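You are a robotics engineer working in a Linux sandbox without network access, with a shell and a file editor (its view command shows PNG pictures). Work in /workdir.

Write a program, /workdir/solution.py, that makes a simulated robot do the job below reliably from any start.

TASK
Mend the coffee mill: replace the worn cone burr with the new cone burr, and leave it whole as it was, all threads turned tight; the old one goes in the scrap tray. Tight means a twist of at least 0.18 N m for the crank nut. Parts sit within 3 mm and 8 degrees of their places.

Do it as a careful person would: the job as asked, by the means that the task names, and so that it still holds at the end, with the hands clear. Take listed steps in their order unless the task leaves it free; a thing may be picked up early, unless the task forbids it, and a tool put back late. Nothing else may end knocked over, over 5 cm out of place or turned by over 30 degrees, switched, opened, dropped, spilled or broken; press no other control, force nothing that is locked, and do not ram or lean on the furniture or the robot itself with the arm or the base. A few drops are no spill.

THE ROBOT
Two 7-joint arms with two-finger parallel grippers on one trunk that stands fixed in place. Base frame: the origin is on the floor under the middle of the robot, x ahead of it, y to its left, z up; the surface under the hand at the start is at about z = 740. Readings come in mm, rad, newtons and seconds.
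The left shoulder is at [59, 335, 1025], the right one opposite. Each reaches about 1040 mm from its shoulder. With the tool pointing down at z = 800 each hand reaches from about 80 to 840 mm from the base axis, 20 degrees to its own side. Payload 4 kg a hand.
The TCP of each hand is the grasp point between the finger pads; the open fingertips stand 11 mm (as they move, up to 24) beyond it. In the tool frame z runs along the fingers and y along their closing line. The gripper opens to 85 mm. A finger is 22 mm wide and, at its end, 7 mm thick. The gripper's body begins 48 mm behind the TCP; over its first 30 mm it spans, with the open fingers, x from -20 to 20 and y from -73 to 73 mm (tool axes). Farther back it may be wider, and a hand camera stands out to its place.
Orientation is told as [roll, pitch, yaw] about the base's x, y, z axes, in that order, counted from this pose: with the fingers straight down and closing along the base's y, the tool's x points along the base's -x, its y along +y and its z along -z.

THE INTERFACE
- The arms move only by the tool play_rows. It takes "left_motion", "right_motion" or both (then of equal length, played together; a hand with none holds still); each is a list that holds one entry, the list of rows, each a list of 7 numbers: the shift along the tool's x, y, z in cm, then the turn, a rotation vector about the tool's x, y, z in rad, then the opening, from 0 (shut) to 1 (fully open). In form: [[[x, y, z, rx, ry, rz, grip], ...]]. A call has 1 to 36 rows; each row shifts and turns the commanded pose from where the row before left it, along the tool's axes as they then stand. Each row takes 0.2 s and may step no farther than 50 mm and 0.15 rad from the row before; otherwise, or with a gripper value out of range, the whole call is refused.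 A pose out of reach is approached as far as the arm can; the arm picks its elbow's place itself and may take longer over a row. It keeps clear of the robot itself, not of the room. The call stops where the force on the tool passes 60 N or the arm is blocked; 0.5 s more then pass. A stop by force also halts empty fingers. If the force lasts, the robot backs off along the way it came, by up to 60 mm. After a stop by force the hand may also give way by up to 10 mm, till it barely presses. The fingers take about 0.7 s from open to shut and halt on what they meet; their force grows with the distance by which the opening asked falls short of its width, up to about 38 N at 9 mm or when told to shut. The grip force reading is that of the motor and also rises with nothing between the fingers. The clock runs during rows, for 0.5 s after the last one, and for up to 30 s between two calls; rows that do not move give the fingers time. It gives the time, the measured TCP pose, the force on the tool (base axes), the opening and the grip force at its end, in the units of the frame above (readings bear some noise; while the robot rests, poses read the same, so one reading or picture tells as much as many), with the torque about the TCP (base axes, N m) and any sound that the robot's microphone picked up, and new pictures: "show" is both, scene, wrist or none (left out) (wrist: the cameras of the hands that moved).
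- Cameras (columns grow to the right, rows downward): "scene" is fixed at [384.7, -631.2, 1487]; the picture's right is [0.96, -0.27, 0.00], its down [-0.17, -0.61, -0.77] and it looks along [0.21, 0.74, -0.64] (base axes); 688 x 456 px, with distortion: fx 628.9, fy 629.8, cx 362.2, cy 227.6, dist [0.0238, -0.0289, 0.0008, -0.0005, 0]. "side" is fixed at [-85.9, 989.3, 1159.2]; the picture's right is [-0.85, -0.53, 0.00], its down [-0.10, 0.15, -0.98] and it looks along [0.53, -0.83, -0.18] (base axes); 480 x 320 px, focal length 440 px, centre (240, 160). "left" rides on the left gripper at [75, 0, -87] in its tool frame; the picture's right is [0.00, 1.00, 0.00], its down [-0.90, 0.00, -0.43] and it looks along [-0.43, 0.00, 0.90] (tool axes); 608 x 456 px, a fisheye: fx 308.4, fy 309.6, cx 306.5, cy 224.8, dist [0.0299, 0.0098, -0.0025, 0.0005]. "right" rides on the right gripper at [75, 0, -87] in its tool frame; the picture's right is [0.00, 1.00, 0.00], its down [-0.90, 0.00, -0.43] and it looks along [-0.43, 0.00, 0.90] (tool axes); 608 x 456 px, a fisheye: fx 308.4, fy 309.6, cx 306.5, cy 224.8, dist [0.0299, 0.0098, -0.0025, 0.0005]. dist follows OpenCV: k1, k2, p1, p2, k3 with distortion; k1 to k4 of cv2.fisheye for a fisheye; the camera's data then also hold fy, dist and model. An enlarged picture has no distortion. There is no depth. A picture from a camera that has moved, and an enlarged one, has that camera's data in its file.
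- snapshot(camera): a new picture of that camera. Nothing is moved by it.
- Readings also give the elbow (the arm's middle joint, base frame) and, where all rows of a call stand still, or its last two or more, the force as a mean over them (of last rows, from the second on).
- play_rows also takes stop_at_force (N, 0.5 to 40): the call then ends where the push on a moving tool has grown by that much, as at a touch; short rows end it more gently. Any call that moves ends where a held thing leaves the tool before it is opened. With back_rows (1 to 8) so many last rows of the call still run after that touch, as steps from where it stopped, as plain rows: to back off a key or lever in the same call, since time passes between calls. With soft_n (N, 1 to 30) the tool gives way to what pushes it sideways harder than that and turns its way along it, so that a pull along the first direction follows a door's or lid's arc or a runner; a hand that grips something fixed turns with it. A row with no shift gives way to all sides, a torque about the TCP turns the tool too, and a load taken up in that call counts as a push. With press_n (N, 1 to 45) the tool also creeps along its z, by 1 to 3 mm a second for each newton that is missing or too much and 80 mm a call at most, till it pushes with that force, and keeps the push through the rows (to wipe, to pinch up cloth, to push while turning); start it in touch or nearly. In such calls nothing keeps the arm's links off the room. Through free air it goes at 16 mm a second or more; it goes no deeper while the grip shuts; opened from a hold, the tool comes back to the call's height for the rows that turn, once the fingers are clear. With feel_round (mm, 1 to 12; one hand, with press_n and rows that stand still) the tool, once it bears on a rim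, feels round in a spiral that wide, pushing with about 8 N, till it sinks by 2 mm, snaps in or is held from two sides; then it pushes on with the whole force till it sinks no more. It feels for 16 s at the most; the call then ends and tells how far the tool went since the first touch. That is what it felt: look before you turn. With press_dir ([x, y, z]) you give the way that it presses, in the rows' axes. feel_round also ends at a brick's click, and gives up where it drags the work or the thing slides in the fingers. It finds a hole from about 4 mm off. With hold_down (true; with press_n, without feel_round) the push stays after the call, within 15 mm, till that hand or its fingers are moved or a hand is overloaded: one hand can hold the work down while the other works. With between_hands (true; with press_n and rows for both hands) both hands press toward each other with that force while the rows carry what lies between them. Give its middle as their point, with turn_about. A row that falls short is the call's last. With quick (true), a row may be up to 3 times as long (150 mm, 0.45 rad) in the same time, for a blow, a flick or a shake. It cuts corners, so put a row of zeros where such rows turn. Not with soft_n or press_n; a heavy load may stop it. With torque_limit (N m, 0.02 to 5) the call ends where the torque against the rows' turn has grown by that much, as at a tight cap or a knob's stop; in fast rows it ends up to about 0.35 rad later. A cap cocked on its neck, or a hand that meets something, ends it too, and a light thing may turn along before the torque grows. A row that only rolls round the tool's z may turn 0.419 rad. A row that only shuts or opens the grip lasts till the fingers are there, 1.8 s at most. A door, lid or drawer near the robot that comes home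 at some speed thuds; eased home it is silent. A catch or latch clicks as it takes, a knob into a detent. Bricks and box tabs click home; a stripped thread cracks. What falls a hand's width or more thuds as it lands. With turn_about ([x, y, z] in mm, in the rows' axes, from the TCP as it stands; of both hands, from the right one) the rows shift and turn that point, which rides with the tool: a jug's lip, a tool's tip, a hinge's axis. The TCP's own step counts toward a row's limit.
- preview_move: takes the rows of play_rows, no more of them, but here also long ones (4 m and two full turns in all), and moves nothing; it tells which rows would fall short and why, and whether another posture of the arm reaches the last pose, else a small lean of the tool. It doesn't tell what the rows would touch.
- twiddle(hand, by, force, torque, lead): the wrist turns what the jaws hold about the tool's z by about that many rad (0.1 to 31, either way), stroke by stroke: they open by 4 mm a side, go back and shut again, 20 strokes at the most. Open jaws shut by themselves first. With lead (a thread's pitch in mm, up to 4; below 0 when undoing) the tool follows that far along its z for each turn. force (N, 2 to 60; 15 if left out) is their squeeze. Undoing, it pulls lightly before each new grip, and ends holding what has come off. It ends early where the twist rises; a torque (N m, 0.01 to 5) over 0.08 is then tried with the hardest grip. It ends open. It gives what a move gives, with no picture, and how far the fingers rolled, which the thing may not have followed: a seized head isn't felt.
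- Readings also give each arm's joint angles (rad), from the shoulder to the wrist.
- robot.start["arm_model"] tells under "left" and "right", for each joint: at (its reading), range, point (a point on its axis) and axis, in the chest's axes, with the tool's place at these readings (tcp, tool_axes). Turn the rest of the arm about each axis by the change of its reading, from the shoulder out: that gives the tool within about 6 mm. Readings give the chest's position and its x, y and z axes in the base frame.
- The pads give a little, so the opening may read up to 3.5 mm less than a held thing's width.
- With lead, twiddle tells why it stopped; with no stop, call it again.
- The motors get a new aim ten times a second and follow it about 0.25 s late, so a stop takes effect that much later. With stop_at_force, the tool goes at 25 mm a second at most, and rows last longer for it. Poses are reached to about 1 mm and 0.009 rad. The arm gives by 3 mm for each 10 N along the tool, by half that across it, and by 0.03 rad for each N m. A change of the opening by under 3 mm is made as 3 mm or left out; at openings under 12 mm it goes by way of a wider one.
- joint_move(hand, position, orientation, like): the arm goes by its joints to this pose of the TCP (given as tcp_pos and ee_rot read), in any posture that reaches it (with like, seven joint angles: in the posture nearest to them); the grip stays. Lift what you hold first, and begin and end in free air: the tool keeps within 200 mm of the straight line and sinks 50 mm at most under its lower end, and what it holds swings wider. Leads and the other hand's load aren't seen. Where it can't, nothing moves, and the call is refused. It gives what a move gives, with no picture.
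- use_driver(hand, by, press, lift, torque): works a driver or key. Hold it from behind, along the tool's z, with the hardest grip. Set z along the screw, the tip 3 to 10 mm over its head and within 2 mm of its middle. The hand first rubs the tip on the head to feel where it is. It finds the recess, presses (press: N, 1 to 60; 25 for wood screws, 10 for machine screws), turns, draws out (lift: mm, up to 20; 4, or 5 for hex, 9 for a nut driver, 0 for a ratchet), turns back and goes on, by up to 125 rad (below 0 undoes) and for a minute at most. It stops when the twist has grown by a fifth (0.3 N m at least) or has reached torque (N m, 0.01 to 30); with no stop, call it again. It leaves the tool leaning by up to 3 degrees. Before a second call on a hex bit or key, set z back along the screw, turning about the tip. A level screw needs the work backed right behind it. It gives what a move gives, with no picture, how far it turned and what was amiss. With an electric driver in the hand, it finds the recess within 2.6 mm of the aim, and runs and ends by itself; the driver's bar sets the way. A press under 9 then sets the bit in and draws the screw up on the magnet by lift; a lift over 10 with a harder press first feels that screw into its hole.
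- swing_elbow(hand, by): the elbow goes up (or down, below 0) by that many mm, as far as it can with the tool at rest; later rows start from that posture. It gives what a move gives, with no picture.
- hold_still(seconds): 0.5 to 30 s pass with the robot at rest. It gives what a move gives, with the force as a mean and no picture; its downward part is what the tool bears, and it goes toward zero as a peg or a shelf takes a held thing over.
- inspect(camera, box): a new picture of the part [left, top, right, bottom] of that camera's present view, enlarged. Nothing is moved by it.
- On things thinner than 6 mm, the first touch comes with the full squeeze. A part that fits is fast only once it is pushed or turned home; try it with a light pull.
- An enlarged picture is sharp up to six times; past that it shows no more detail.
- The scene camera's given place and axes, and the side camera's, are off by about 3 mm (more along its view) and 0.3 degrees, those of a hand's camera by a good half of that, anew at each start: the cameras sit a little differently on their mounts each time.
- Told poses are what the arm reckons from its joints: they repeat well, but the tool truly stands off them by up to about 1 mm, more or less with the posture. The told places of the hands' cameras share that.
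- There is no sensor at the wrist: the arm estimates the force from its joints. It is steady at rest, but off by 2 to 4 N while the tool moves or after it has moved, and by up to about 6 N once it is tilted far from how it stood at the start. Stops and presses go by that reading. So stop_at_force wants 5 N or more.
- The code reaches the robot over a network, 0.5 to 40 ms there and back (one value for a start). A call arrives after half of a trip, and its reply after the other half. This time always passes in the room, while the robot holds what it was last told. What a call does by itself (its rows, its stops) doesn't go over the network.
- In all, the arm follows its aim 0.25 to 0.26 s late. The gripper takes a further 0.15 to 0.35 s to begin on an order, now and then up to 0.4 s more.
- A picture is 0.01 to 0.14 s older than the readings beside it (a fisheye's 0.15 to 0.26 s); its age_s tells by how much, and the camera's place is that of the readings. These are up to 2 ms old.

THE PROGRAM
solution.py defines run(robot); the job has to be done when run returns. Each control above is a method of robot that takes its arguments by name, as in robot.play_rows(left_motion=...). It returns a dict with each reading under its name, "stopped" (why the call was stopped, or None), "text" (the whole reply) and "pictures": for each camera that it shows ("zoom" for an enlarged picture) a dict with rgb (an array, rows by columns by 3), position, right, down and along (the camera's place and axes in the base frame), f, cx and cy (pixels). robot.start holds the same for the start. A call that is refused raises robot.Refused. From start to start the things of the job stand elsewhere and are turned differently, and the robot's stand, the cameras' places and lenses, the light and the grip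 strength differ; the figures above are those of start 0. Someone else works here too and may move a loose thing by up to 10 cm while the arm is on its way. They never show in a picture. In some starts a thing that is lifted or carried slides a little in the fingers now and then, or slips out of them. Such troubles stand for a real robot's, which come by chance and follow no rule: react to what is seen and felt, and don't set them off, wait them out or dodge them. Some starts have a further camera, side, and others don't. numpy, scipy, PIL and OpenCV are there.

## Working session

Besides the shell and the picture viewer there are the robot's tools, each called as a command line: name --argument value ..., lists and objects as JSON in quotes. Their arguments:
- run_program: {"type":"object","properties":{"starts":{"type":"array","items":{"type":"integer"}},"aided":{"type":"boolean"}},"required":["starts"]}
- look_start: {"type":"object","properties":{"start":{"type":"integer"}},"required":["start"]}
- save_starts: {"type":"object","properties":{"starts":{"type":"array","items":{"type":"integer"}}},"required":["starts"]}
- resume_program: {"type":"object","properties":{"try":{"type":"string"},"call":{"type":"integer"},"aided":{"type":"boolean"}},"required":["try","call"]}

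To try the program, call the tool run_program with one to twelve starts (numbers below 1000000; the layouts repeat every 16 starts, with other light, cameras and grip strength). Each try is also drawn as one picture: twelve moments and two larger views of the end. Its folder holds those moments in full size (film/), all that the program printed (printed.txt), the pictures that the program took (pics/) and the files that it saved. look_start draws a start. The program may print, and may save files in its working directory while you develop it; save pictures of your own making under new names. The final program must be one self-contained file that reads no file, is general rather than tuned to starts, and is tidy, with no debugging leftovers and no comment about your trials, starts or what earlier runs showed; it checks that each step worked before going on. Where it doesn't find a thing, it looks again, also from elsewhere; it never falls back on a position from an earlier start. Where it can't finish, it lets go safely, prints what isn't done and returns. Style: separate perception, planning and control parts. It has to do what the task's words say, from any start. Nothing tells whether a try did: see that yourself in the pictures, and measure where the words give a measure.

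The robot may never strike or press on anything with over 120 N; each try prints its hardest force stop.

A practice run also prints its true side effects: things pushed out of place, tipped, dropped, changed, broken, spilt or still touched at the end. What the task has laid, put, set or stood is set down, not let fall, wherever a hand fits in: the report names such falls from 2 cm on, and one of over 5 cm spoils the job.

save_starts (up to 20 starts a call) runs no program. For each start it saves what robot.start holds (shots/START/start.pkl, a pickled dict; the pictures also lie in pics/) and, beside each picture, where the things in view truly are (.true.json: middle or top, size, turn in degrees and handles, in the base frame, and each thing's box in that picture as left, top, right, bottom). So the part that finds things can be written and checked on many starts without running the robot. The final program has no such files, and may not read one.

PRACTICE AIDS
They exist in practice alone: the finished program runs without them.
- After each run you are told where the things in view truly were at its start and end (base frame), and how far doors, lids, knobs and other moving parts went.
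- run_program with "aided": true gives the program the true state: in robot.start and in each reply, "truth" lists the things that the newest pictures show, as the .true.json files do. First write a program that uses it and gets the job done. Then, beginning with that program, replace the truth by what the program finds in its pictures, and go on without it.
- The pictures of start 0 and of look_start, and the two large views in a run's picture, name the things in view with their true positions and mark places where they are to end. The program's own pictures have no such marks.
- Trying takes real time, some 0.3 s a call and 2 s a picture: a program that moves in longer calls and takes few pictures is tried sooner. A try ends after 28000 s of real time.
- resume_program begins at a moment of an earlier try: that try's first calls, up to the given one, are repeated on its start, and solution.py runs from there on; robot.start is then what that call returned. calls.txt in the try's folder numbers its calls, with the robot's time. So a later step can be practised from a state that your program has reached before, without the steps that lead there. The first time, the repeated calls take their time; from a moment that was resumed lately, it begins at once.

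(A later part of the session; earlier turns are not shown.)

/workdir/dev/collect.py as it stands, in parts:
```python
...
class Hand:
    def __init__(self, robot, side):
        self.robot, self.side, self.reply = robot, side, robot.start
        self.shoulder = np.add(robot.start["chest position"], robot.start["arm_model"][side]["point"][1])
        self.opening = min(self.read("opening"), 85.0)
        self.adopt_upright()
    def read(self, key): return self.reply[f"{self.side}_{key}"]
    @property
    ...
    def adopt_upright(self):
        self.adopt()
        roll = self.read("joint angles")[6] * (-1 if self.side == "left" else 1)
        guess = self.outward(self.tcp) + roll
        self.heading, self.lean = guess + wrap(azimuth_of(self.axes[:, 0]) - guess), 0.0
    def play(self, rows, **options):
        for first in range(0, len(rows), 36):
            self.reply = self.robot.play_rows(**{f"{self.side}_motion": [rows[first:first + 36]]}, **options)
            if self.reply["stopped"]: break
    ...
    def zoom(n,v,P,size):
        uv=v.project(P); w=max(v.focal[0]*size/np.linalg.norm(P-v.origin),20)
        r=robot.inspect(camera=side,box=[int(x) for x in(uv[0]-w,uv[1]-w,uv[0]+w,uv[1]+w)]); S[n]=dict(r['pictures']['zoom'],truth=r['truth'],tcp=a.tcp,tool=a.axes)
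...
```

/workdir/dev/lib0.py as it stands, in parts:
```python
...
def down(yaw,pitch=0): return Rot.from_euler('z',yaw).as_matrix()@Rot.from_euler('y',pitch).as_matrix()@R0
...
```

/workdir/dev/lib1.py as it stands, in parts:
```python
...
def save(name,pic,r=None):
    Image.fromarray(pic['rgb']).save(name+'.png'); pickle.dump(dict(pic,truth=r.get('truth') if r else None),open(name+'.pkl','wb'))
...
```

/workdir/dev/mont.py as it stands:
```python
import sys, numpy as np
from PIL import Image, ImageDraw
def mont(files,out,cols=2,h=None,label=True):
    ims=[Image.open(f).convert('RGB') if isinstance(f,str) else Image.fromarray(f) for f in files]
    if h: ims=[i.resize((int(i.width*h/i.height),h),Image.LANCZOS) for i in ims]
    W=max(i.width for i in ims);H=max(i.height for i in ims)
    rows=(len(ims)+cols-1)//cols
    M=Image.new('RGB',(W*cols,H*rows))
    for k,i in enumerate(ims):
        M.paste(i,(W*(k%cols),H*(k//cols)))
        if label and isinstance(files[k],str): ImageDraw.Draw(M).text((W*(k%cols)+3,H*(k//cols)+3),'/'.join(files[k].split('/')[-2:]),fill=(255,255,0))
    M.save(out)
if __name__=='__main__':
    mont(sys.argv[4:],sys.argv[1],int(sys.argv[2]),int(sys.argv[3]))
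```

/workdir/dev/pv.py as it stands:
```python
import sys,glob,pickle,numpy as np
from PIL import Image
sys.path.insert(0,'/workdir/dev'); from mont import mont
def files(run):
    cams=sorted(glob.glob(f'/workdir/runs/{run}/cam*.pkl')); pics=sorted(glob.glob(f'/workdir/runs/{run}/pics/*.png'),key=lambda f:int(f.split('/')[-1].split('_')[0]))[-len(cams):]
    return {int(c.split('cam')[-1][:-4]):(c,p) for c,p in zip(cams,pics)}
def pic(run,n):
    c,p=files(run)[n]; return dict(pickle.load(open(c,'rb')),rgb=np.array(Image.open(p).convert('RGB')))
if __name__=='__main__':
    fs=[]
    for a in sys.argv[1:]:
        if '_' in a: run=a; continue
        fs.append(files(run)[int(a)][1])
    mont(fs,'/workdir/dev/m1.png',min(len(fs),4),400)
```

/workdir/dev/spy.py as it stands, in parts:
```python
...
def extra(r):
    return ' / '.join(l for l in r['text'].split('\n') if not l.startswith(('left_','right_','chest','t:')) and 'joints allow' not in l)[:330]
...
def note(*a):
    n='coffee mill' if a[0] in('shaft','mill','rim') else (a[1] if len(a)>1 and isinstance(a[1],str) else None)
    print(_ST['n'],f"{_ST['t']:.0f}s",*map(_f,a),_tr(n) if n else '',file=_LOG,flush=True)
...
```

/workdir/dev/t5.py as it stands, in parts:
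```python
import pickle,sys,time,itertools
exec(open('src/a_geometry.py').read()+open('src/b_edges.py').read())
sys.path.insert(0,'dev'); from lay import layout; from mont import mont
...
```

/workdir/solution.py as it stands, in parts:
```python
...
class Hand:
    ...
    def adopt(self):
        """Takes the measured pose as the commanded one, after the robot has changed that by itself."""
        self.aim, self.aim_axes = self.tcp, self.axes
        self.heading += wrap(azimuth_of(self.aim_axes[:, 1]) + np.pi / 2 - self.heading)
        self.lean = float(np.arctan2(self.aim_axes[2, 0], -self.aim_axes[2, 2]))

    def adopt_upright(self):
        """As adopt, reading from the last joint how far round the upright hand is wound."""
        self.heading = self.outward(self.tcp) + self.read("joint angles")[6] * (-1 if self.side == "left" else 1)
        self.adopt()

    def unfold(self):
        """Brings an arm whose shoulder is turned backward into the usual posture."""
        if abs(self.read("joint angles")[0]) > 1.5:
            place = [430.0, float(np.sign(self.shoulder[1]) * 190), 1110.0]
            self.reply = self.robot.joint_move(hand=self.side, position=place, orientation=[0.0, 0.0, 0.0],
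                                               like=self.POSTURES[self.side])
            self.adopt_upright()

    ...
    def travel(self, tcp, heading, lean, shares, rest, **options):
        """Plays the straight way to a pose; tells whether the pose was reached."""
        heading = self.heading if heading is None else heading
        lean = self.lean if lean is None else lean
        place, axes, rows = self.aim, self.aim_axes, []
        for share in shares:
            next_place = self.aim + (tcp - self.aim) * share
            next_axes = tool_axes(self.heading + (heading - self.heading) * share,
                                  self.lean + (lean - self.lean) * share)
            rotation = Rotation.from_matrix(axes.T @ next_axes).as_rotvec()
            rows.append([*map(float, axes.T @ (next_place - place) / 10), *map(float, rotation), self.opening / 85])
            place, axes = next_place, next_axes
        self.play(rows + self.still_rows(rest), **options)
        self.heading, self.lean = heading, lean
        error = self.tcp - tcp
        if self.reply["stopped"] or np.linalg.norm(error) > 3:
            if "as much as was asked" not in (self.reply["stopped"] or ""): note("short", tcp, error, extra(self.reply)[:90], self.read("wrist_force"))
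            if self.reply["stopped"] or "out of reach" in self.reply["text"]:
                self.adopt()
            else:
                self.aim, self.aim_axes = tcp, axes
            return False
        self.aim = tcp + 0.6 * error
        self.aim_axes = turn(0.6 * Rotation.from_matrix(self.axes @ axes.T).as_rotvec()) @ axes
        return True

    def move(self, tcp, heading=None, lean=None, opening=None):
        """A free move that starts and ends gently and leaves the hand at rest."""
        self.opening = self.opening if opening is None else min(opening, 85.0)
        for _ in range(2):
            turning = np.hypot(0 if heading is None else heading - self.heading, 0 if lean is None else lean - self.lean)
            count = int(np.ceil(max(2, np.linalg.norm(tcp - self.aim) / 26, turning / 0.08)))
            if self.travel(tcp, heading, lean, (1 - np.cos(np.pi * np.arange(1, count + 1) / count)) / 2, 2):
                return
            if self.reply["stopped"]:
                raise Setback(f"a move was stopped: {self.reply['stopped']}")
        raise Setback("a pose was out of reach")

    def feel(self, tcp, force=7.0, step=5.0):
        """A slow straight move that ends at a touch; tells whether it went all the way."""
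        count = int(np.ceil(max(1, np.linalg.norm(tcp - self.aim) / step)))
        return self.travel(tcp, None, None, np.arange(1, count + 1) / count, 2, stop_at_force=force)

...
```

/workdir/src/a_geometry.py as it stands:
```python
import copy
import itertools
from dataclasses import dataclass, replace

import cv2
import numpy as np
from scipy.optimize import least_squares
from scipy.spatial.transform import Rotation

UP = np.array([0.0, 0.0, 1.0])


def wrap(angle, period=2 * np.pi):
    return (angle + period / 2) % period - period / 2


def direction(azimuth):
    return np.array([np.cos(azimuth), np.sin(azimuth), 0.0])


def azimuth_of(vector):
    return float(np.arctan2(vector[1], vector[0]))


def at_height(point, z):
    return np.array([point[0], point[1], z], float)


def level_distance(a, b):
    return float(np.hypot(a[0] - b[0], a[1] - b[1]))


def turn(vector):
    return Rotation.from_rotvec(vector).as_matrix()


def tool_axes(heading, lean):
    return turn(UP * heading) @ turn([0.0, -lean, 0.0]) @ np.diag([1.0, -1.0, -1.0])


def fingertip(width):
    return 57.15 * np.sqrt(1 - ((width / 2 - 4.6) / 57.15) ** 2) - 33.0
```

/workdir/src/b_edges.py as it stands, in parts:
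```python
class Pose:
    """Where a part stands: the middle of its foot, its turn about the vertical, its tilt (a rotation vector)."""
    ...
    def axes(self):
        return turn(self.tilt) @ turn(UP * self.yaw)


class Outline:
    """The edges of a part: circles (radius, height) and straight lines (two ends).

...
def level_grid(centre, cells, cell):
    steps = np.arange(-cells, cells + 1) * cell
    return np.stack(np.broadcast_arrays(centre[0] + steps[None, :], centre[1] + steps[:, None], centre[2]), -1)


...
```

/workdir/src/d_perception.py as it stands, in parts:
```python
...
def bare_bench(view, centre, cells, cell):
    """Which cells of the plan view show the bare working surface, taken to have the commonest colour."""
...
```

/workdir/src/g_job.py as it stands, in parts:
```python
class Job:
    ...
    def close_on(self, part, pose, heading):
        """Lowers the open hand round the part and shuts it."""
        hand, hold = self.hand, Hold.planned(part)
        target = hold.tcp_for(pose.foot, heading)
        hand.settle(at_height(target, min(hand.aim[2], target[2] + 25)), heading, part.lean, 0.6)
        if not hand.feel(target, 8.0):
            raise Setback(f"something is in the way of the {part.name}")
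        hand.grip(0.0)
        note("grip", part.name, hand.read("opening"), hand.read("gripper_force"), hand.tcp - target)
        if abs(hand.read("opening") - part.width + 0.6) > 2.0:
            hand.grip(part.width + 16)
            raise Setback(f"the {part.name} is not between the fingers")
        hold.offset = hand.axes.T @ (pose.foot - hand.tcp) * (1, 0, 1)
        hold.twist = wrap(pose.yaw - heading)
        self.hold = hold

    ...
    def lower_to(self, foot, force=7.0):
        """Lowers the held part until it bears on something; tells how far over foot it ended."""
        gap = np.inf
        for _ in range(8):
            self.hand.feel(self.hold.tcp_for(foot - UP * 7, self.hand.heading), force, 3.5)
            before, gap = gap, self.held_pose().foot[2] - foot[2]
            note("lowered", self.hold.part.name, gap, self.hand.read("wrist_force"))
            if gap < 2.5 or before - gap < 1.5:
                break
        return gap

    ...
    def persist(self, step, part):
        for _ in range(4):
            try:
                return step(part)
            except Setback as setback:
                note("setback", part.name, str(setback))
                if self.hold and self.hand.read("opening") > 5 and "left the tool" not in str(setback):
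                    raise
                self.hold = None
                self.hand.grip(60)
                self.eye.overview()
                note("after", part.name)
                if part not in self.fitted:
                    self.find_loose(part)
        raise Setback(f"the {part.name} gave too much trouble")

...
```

```bash
cd /workdir && cat runs/024_start0/log.txt | cut -c1-220; ls runs/024_start0/pics | tail -8; python3 - <<'EOF'
import sys,glob; sys.path.insert(0,'dev')
from mont import mont
fs=sorted(glob.glob('runs/024_start0/pics/*zoom.png'))[-6:]
mont(fs,'dev/m1.png',3,500)
EOF
```

```text
2 497s calibrate [-2.10 -0.88 -2.07] 0.92 
9 509s short [487.77 -311.52 950.00] [4.53 97.82 10.80] left hand out of reach, approached as far as the arm can: row 7 (row 7: joint 4 at its end [1.40 -0.60 -0.70] 
10 510s short [487.77 -311.52 950.00] [3.73 95.62 10.10] left hand out of reach, approached as far as the arm can: row 1 (row 1: joint 4 at its end [1.00 -1.50 0.00] 
17 523s short [621.00 -69.00 800.00] [1.60 3.20 20.90]  [-9.40 9.10 27.40] 
18 524s short [621.00 -69.00 800.00] [1.70 3.20 20.70]  [-9.20 9.10 27.30] 
20 529s short [677.51 -51.17 950.00] [-41.51 -4.83 14.30] left hand out of reach, approached as far as the arm can: row 6 (row 6: joint 4 at its end [0.50 -0.90 1.00] 
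21 530s short [677.51 -51.17 950.00] [-40.01 -3.53 13.10] left hand out of reach, approached as far as the arm can: row 2 (row 2: joint 4 at its end [0.40 -0.10 -0.30] 
201_zoom.json
201_zoom.png
202_zoom.json
202_zoom.png
203_zoom.json
203_zoom.png
204_zoom.json
204_zoom.png
```

View /workdir/dev/m1.png

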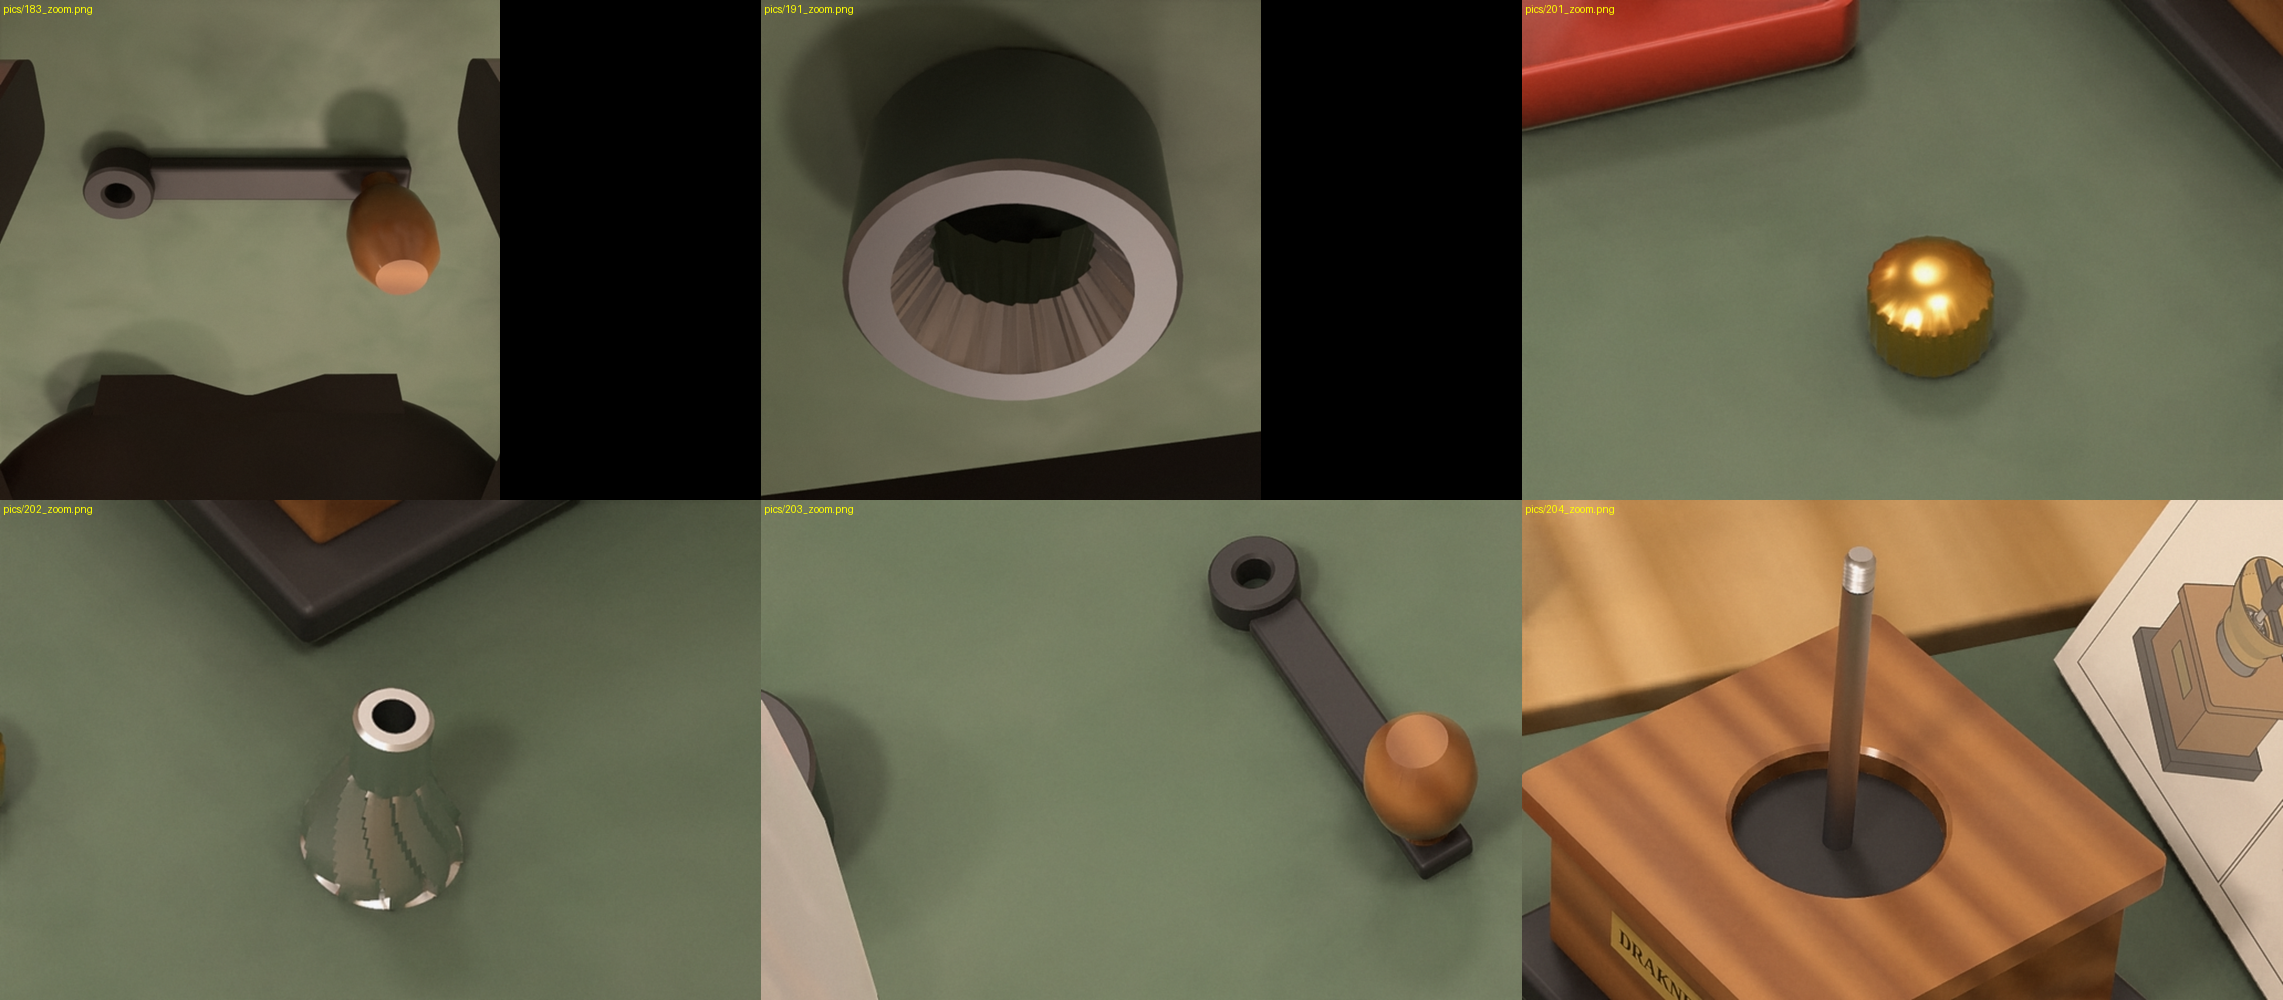

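```bash
cd /workdir && python3 - <<'EOF'
import sys; sys.path.insert(0,'dev')
from pv import *
import cv2
out=[]
for run in ('023_start1','023_start6'):
    fs=files(run); ks=[k for k in sorted(fs) if 'zoom' not in fs[k][1]]; print(run,ks)
    for k in ks[-5:-1]:
        p=pic(run,k); out.append(p['rgb'])
W=np.vstack([np.hstack(out[:3]),np.hstack(out[4:7])])
Image.fromarray(W).save('dev/m1.png')
EOF
```

```text
023_start1 [4, 6, 12, 17, 19, 23, 49, 75, 92, 96, 103, 110, 117]
023_start6 [4, 6, 11, 13, 17, 32, 36, 43, 50, 57]
```

View /workdir/dev/m1.png

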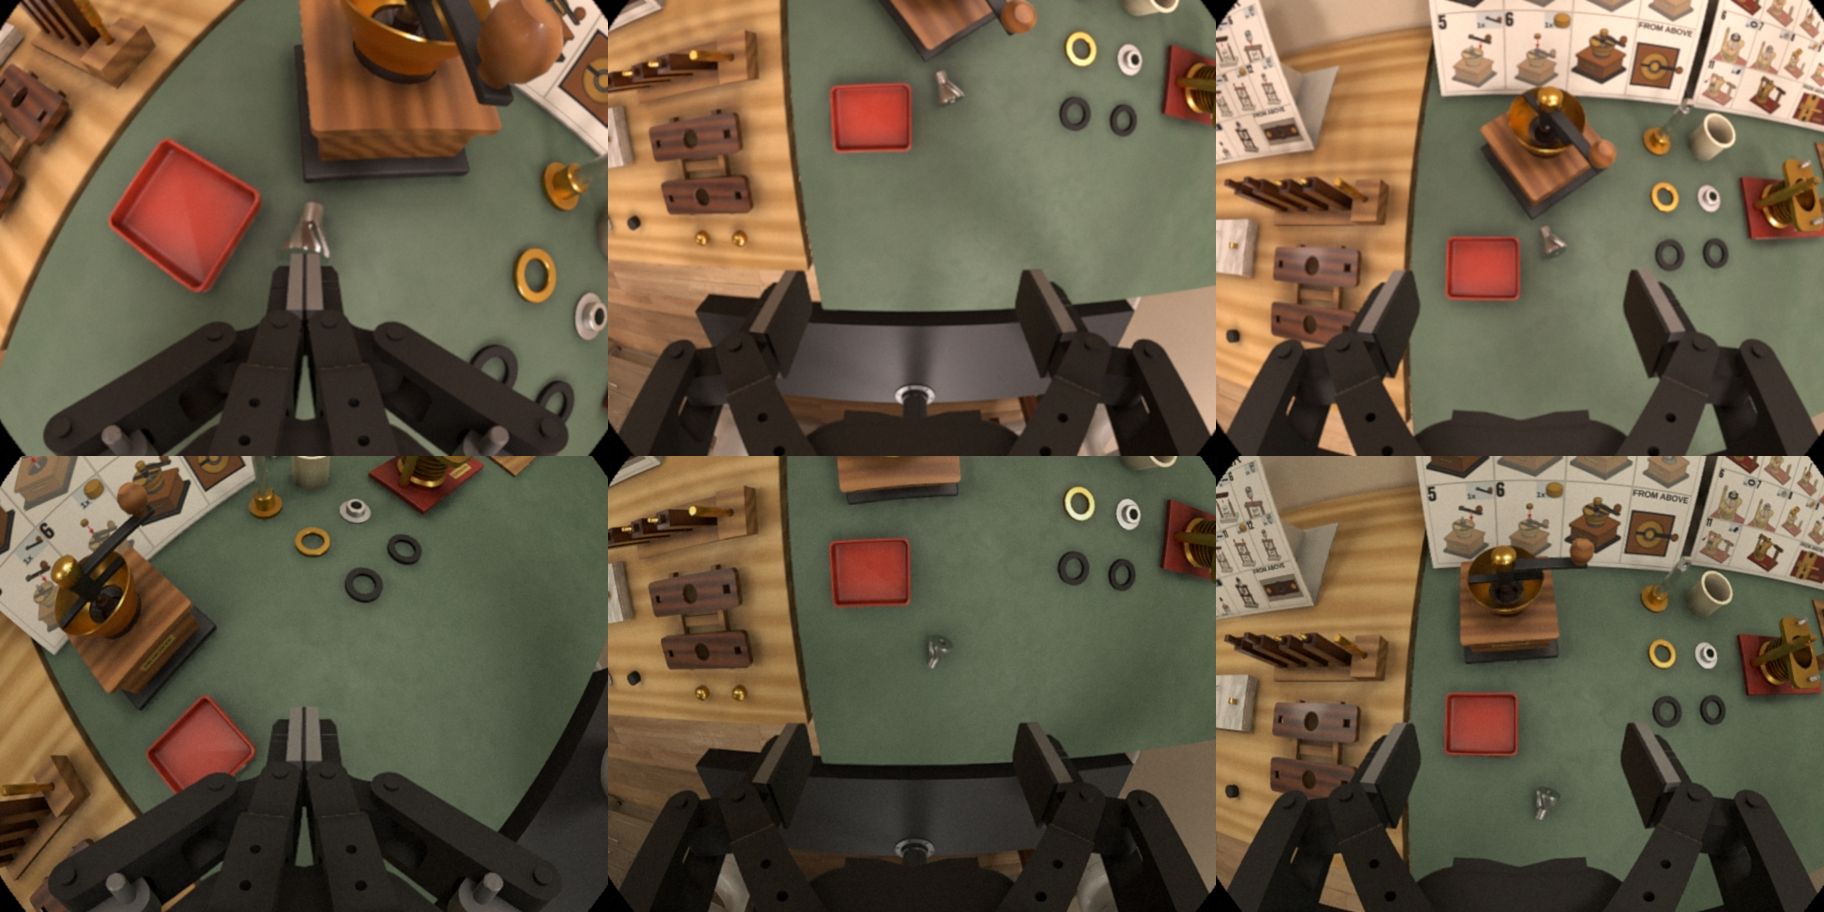

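```bash
cd /workdir && mkdir -p old && cp -r src old/src_v1 && python3 - <<'EOF'
def sub(f,a,b,n=1):
    s=open(f).read(); assert a in s,(f,a); open(f,'w').write(s.replace(a,b,n))
a='src/a_geometry.py'
sub(a,"from dataclasses import dataclass, replace\n","from dataclasses import dataclass, replace\nfrom typing import NamedTuple\n")
sub(a,'''def tool_axes(heading, lean):
    return turn(UP * heading) @ turn([0.0, -lean, 0.0]) @ np.diag([1.0, -1.0, -1.0])


def fingertip(width):
    return 57.15 * np.sqrt(1 - ((width / 2 - 4.6) / 57.15) ** 2) - 33.0
''','''class Attitude(NamedTuple):
    """How a hand is turned: where its camera side faces, how far its fingers lean that way, how it rolls sideways."""
    heading: float
    lean: float
    roll: float = 0.0

    @classmethod
    def of(cls, axes, near_heading):
        heading = near_heading + wrap(azimuth_of(axes[:, 1]) + np.pi / 2 - near_heading)
        return cls(heading, float(np.arctan2(axes[2, 0], -axes[2, 2])), float(-np.arcsin(axes[2, 1])))

    @property
    def axes(self):
        return (turn(UP * self.heading) @ turn([self.roll, 0.0, 0.0]) @ turn([0.0, -self.lean, 0.0])
                @ np.diag([1.0, -1.0, -1.0]))
''')
sub('src/b_edges.py','''        return turn(self.tilt) @ turn(UP * self.yaw)
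''','''        return turn(self.tilt) @ turn(UP * self.yaw)

    def place(self, points):
        return self.foot + np.asarray(points, float) @ self.axes.T
''')
EOF
cat > src/c_parts.py <<'EOF'

def rectangle(half_x, half_y, height, corner=8.0):
    a, b = half_x - corner, half_y - corner
    return [((half_x, -b, height), (half_x, b, height)), ((a, half_y, height), (-a, half_y, height)),
            ((-half_x, b, height), (-half_x, -b, height)), ((-a, -half_y, height), (a, -half_y, height))]


def strip(first, last, half_width, height):
    return [((first, -half_width, height), (last, -half_width, height)),
            ((last, half_width, height), (first, half_width, height))]


def box(xs, ys, zs):
    return np.array(list(itertools.product(xs, ys, zs)), float)


def turned(*profile, at=0.0):
    """The points of a convex solid of revolution with this profile of (radius, height)."""
    ring = np.array([direction(angle) for angle in np.linspace(0, 2 * np.pi, 24, endpoint=False)])
    return np.concatenate([ring * radius + (at, 0.0, height) for radius, height in profile])


BENCH = 740.0
PLATE_TOP = 75.0
SHAFT_TOP = 164.0
TRAY_FLOOR = 4.0
LEAN = 0.66


class Grip(NamedTuple):
    """How to take a part that rests turned by tilt about its own x: across width, fingertips depth under point."""
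    tilt: float
    point: tuple
    depth: float
    width: float


@dataclass(frozen=True, eq=False)
class Part:
    name: str
    seat: float
    solid: list
    grips: list
    outline: Outline
    field: float = 22.0
    match: float = 0.5
    lean: float = LEAN
    bar: Outline = None
    period: float = 0.0

    @property
    def grip(self):
        return self.grips[0]

    @property
    def points(self):
        return np.concatenate(self.solid)

    @property
    def middle(self):
        return (self.points.min(0) + self.points.max(0)) / 2

    @property
    def radius(self):
        return np.ptp(self.points[:, 0]) / 2

    @property
    def face(self):
        return self.outline.points[:, 2].max()


NUT = Part("crank nut", 154, [turned((13, 0), (13, 14.5), (8, 17.7), (2, 19))],
           [Grip(0.0, (0, 0, 8), 4.5, 26)],
           Outline([(12.7, 14.5)]), match=0.15, lean=0.0)
CRANK = Part("crank", 144, [turned((11, 0), (11, 10)), box((0, 90), (-7, 7), (0, 7)),
                            turned((6, 8), (11, 15), (13, 23), (11.5, 31), (7, 38), at=82)],
             [Grip(0.0, (82, 0, 23), 11, 26)],
             Outline([(5.42, 10), (10.32, 10), (11.08, 9.3)]),
             bar=Outline(lines=strip(16, 62, 7.0, 8), silhouette=True), period=2 * np.pi)
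HOPPER = Part("hopper", 86, [turned((25, 0), (25, 8)), turned((25, 8), (45, 40)), turned((10, 38), (10, 58))],
              [Grip(0.0, (0, 0, 50), 7.5, 20)],
              Outline([(5.84, 58), (9.17, 58), (9.93, 57.3), (44.7, 40)]), field=52, match=0.4,
              bar=Outline(lines=strip(14, 41, 5.0, 38) + strip(-41, -14, 5.0, 38), silhouette=True), period=np.pi)
RING = Part("ring burr", 66, [turned((28, 0), (28, 28))],
            [Grip(0.0, (0, 0, 20), 8, 56)],
            Outline([(20.15, 28), (27.08, 28), (28.08, 27.2)]), field=34)
WORN = Part("worn cone burr", 66, [turned((17, 0), (17, 2), (8, 26)), turned((8, 26), (8, 39), (7, 40))],
            [Grip(0.0, (0, 0, 34), 6, 16)],
            Outline([(4.39, 40), (7.09, 40)]), match=0.7)
NEW = replace(WORN, name="new cone burr")

MILL_SOLID = [box((-68, 68), (-68, 68), (0, 10)), box((-62, 62), (-62, 62), (0, PLATE_TOP)),
              turned((4, 0), (4, SHAFT_TOP))]
TRAY_SOLID = ([box((-50, 50), (-42, 42), (0, TRAY_FLOOR))]
              + [box((-50, 50), (side * 39, side * 42), (0, 20)) for side in (1, -1)]
              + [box((side * 47, side * 50), (-42, 42), (0, 20)) for side in (1, -1)])
CRANK_WHOLE = Outline([(10.6, 9)], strip(16, 66, 7.0, 6))
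SHAFT = Outline([(3.02, SHAFT_TOP), (3.98, SHAFT_TOP - 1)])
HOPPER_RIM = Outline([(45, 126)], silhouette=True)
MILL_WITH_HOPPER = Outline([(45, 126)], rectangle(62.1, 62.1, PLATE_TOP), silhouette=True)
MILL_BARE = Outline([(30, PLATE_TOP)], rectangle(62.1, 62.1, PLATE_TOP), silhouette=True)
TRAY = Outline(lines=rectangle(50, 42.5, 20))
OPEN_PADS = Outline(lines=[((x0, side * y0, z0), (x1, side * y1, z1)) for side in (1, -1)
                           for x0, y0, z0, x1, y1, z1 in [(-11, 43.05, -24, -11, 43.05, 5),
                                                          (-7, 42.6, 10.65, 5, 42.6, 10.65),
                                                          (11, 44.6, -24, 11, 44.6, 5),
                                                          (11, 49.8, -24, 11, 49.8, -2),
                                                          (11, 45.3, -26, 11, 49.0, -26)]])


class Setback(Exception):
    """A step did not work."""
EOF
cat > src/e_planning.py <<'EOF'

WRIST = 309.5
ARM_SPAN = (310.0, 732.0)
TRUNK_CLEARANCE = 245.0


def fingertip(width):
    """How far beyond the TCP the fingers end at this opening."""
    return 57.15 * np.sqrt(1 - ((width / 2 - 4.6) / 57.15) ** 2) - 33.0


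def lowest_corner(width, axes):
    return np.array([-11.0 * np.sign(round(axes[2, 0], 1)), 0.0, fingertip(width)])


def hand_shape(width):
    """Points on the outside of a hand that is open around this width, in the tool frame."""
    fingers = width / 2 + 8
    slices = [(fingertip(width), -11, 11, fingers + 8), (0, -12, 12, fingers + 18), (-20, -16, 16, fingers + 35),
              (-45, -20, 20, 73), (-75, -38, 38, 73), (-75, 65, 95, 25), (-120, -50, 50, 50), (-200, -55, 55, 55)]
    return np.array([(x, y, z) for z, back, front, half in slices for x in (back, front)
                     for y in np.linspace(-half, half, 9)])


def overreach(shoulder, tcp, attitude):
    """By how many mm the wrist would be too far from the shoulder, or too near to it or to the trunk."""
    wrist = tcp - WRIST * attitude.axes[:, 2]
    span = np.linalg.norm(wrist - shoulder, axis=-1)
    return (np.maximum(ARM_SPAN[0] - span, 0) + np.maximum(span - ARM_SPAN[1], 0)
            + np.maximum(TRUNK_CLEARANCE - np.hypot(wrist[..., 0], wrist[..., 1]), 0))


def upright_ceiling(shoulder, point):
    """The highest place over point for the TCP with the tool straight down."""
    return shoulder[2] - WRIST + np.sqrt(max(ARM_SPAN[1] ** 2 - level_distance(shoulder, point) ** 2, 0.0))


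@dataclass
class Hold:
    """How a part sits in the hand: its foot in the tool frame, the lean at which it is upright, its yaw to the hand."""
    part: Part
    width: float
    offset: np.ndarray
    lean: float
    twist: float

    @classmethod
    def planned(cls, part, pose, heading, grip=None, lean=None):
        grip, lean = grip or part.grip, part.lean if lean is None else lean
        axes = turn(pose.tilt) @ Attitude(heading, lean).axes
        tip = pose.axes @ grip.point - UP * grip.depth
        return cls(part, grip.width, lowest_corner(grip.width, axes) - axes.T @ tip, lean, pose.yaw - heading)

    def tool(self, pose):
        """The TCP and the attitude that bring the part to pose."""
        heading = pose.yaw - self.twist
        axes = turn(pose.tilt) @ Attitude(heading, self.lean).axes
        return pose.foot - axes @ self.offset, Attitude.of(axes, heading)


class BenchMap:
    """How high things stand on the bench; whatever is neither bare bench nor known counts as tall."""

    CELL, CELLS, TALL = 4.0, 130, 130.0

    def __init__(self, view, level, shoulder, obstacles, harmless):
        self.centre, self.shoulder = np.array([450.0, 0.0, level]), shoulder
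        self.grid = level_grid(self.centre, self.CELLS, self.CELL)
        bare = bare_bench(view, self.centre, self.CELLS, self.CELL)
        hidden = np.zeros(bare.shape, np.uint8)
        for piece in obstacles + harmless:
            shadow = view.origin + (piece - view.origin) * (view.origin[2] - level) / (view.origin[2] - piece[:, 2:])
            cv2.fillConvexPoly(hidden, cv2.convexHull(self.cells(shadow)), 1)
        self.tops = np.float32(~bare & (cv2.dilate(hidden, np.ones((5, 5))) == 0)) * self.TALL
        for piece in sorted(obstacles, key=lambda piece: piece[:, 2].max()):
            cv2.fillConvexPoly(self.tops, cv2.convexHull(self.cells(piece)), piece[:, 2].max() - level)
        self.room = cv2.distanceTransform(np.uint8(bare & (self.tops == 0)), cv2.DIST_L2, 5) * self.CELL

    def cells(self, points):
        cells = np.round((points - self.centre)[..., :2] / self.CELL).astype(np.int32) + self.CELLS
        return np.clip(cells, 0, 2 * self.CELLS)

    def look_up(self, layer, points):
        cells = self.cells(points)
        return layer[cells[..., 1], cells[..., 0]]

    def awkwardness(self, hold, pose):
        """The cost of having the hand on a part at pose: things in its way, reach, wrist twist."""
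        tcp, attitude = hold.tool(pose)
        shape = tcp[..., None, :] + hand_shape(hold.width) @ attitude.axes.T
        overlap = np.maximum(self.look_up(self.tops, shape) + self.centre[2] + 3 - shape[..., 2], 0)
        strain = sum(overreach(self.shoulder, tcp + UP * lift, attitude) for lift in (-15, 185))
        outward = np.arctan2(tcp[..., 1] - self.shoulder[1], tcp[..., 0] - self.shoulder[0])
        return 0.4 * overlap.sum(-1) + 100 * strain + 120 * wrap(attitude.heading - outward) ** 2

    def parking(self, holds, start, tilt=0.0):
        """A free place near start where a part can be set down with the first of holds and taken with the others."""
        part, choices = holds[0].part, []
        spots = self.grid[::3, ::3].reshape(-1, 3)
        spots = spots[self.look_up(self.room, spots) > part.radius + 12]
        if not len(spots):
            raise Setback(f"there is no free place for the {part.name}")
        ways = start + (spots - start)[:, None] * np.linspace(0, 1, 16)[:, None]
        lengths = np.linalg.norm((spots - start)[:, :2], axis=-1)
        costs = (8 * np.maximum(part.radius + 40 - self.look_up(self.room, spots), 0)
                 + lengths * (0.5 + (self.look_up(self.tops, ways) > 0).mean(1)))
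        for heading in np.arange(-2.4, 2.41, 0.2):
            poses = resting(part, spots, heading + holds[0].twist, tilt)
            total = costs + sum(self.awkwardness(hold, poses) for hold in holds) / len(holds)
            choices.append((total.min(), resting(part, spots[total.argmin()], poses.yaw, tilt)))
        cost, pose = min(choices, key=lambda choice: choice[0])
        note("parking", part.name, pose.foot, pose.yaw - holds[0].twist, cost)
        return pose
EOF
python3 - <<'EOF'
s=open('/workdir/src/c_parts.py').read()
s=s.replace('''MILL_SOLID =''','''

def resting(part, spot, yaw, tilt=0.0):
    """The pose of a part that rests with its middle over spot, turned by tilt about its own x."""
    pose = Pose((0, 0, 0), yaw, direction(yaw) * tilt)
    pose.foot = spot - at_height(pose.place(part.middle), pose.place(part.points)[:, 2].min())
    return pose


MILL_SOLID =''',1).replace('\n\n\n\ndef resting','\n\n\ndef resting')
open('/workdir/src/c_parts.py','w').write(s)
EOF
cat > src/f_control.py <<'EOF'

class Hand:
    """One arm, moved by the place of its TCP and its attitude."""

    POSTURES = {"left": [-0.2, 0.2, -0.65, 1.45, 0.1, 1.55, 2.7], "right": [-0.2, 0.3, -0.8, 1.4, 0.2, 1.55, 2.5]}

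    def __init__(self, robot, side):
        self.robot, self.side, self.reply = robot, side, robot.start
        self.shoulder = np.add(robot.start["chest position"], robot.start["arm_model"][side]["point"][1])
        self.opening = 85.0
        self.adopt_upright()

    def read(self, key):
        return self.reply[f"{self.side}_{key}"]

    @property
    def tcp(self):
        return np.array(self.read("tcp_pos"), float)

    @property
    def axes(self):
        return Rotation.from_euler("xyz", self.read("ee_rot")).as_matrix() @ np.diag([-1.0, 1.0, -1.0])

    def outward(self, point):
        return azimuth_of(point - self.shoulder)

    def adopt(self):
        """Takes the measured pose as the commanded one, after the robot has changed that by itself."""
        self.aim, self.aim_axes = self.tcp, self.axes
        measured = Attitude.of(self.axes, self.attitude.heading)
        if np.abs(np.subtract(measured, self.attitude)).max() > 0.03:
            self.attitude = measured

    def adopt_upright(self):
        """As adopt, reading from the last joint how far round the upright hand is wound."""
        wound = self.read("joint angles")[6] * (-1 if self.side == "left" else 1)
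        self.attitude = Attitude.of(self.axes, self.outward(self.tcp) + wound)
        self.adopt()

    def unfold(self):
        """Brings an arm whose shoulder is turned backward into the usual posture."""
        if abs(self.read("joint angles")[0]) > 1.5:
            place = [430.0, float(np.sign(self.shoulder[1]) * 190), 1110.0]
            self.reply = self.robot.joint_move(hand=self.side, position=place, orientation=[0.0, 0.0, 0.0],
                                               like=self.POSTURES[self.side])
            self.adopt_upright()

    def play(self, rows, **options):
        self.reply = self.robot.play_rows(**{f"{self.side}_motion": [rows]}, **options)
        if "left the tool" in (self.reply["stopped"] or ""):
            self.adopt()
            raise Setback("a part slipped out of the fingers")

    def still_rows(self, count):
        return [[0.0] * 6 + [self.opening / 85]] * count

    def travel(self, tcp, attitude, shares, **options):
        """Plays the straight way to a pose; tells whether the pose was reached."""
        start, first, place, axes = self.aim, np.array(self.attitude), self.aim, self.aim_axes
        for batch in np.array_split(shares, 1 + len(shares) // 34):
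            rows = []
            for share in batch:
                self.attitude = Attitude(*(first + (attitude - first) * share))
                next_place, next_axes = start + (tcp - start) * share, self.attitude.axes
                rotation = Rotation.from_matrix(axes.T @ next_axes).as_rotvec()
                rows.append([*map(float, axes.T @ (next_place - place) / 10), *map(float, rotation), self.opening / 85])
                place, axes = next_place, next_axes
            self.play(rows + self.still_rows(2), **options)
            if self.reply["stopped"] or "out of reach" in self.reply["text"]:
                if "as much as was asked" not in (self.reply["stopped"] or ""): note("short", tcp, self.tcp - tcp, extra(self.reply)[:150], self.read("joint angles"))
                self.adopt()
                return not self.reply["stopped"] and np.linalg.norm(self.tcp - tcp) < 3
        error = self.tcp - tcp
        if np.linalg.norm(error) > 3:
            note("blocked", tcp, error, extra(self.reply)[:150], self.read("wrist_force"))
            self.aim, self.aim_axes = tcp, axes
            return False
        self.aim = tcp + 0.6 * error
        self.aim_axes = turn(0.6 * Rotation.from_matrix(self.axes @ axes.T).as_rotvec()) @ axes
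        return True

    def move(self, tcp, attitude=None, opening=None):
        """A free move that starts and ends gently and leaves the hand at rest."""
        attitude = attitude or self.attitude
        self.opening = self.opening if opening is None else min(opening, 85.0)
        for _ in range(2):
            turning = np.linalg.norm(np.subtract(attitude, self.attitude))
            count = int(np.ceil(max(2, np.linalg.norm(tcp - self.aim) / 26, turning / 0.08)))
            if self.travel(tcp, attitude, (1 - np.cos(np.pi * np.arange(1, count + 1) / count)) / 2):
                return
            if self.reply["stopped"]:
                raise Setback(f"a move was stopped: {self.reply['stopped']}")
        raise Setback("a pose was not reached")

    def feel(self, tcp, force=7.0, step=5.0):
        """A slow straight move that ends at a touch; tells whether it went all the way."""
        count = int(np.ceil(max(1, np.linalg.norm(tcp - self.aim) / step)))
        return self.travel(tcp, self.attitude, np.arange(1, count + 1) / count, stop_at_force=force)

    def settle(self, tcp, attitude):
        """Comes down on tcp, again if need be, until the hand is exactly over it."""
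        for _ in range(4):
            self.move(tcp + UP * 3, attitude)
            self.move(tcp)
            if level_distance(self.tcp, tcp) < 0.6:
                return

    def grip(self, opening):
        self.opening = min(opening, 85.0)
        self.play(self.still_rows(1))

    def twiddle(self, **options):
        """Turns what is between the fingers; gives how far they rolled and why they stopped."""
        self.reply = self.robot.twiddle(hand=self.side, **options)
        self.adopt_upright()
        self.opening = 0.0 if self.read("gripper_force") > 10 else min(self.read("opening"), 85.0)
        note("twiddle", self.tcp, self.read("opening"), extra(self.reply))
        return self.reply["fingers rolled"], self.reply["stopped"] or ""
EOF
grep -rn "rolled" dev/e*.py | head -3
```

```text
(no output)
```

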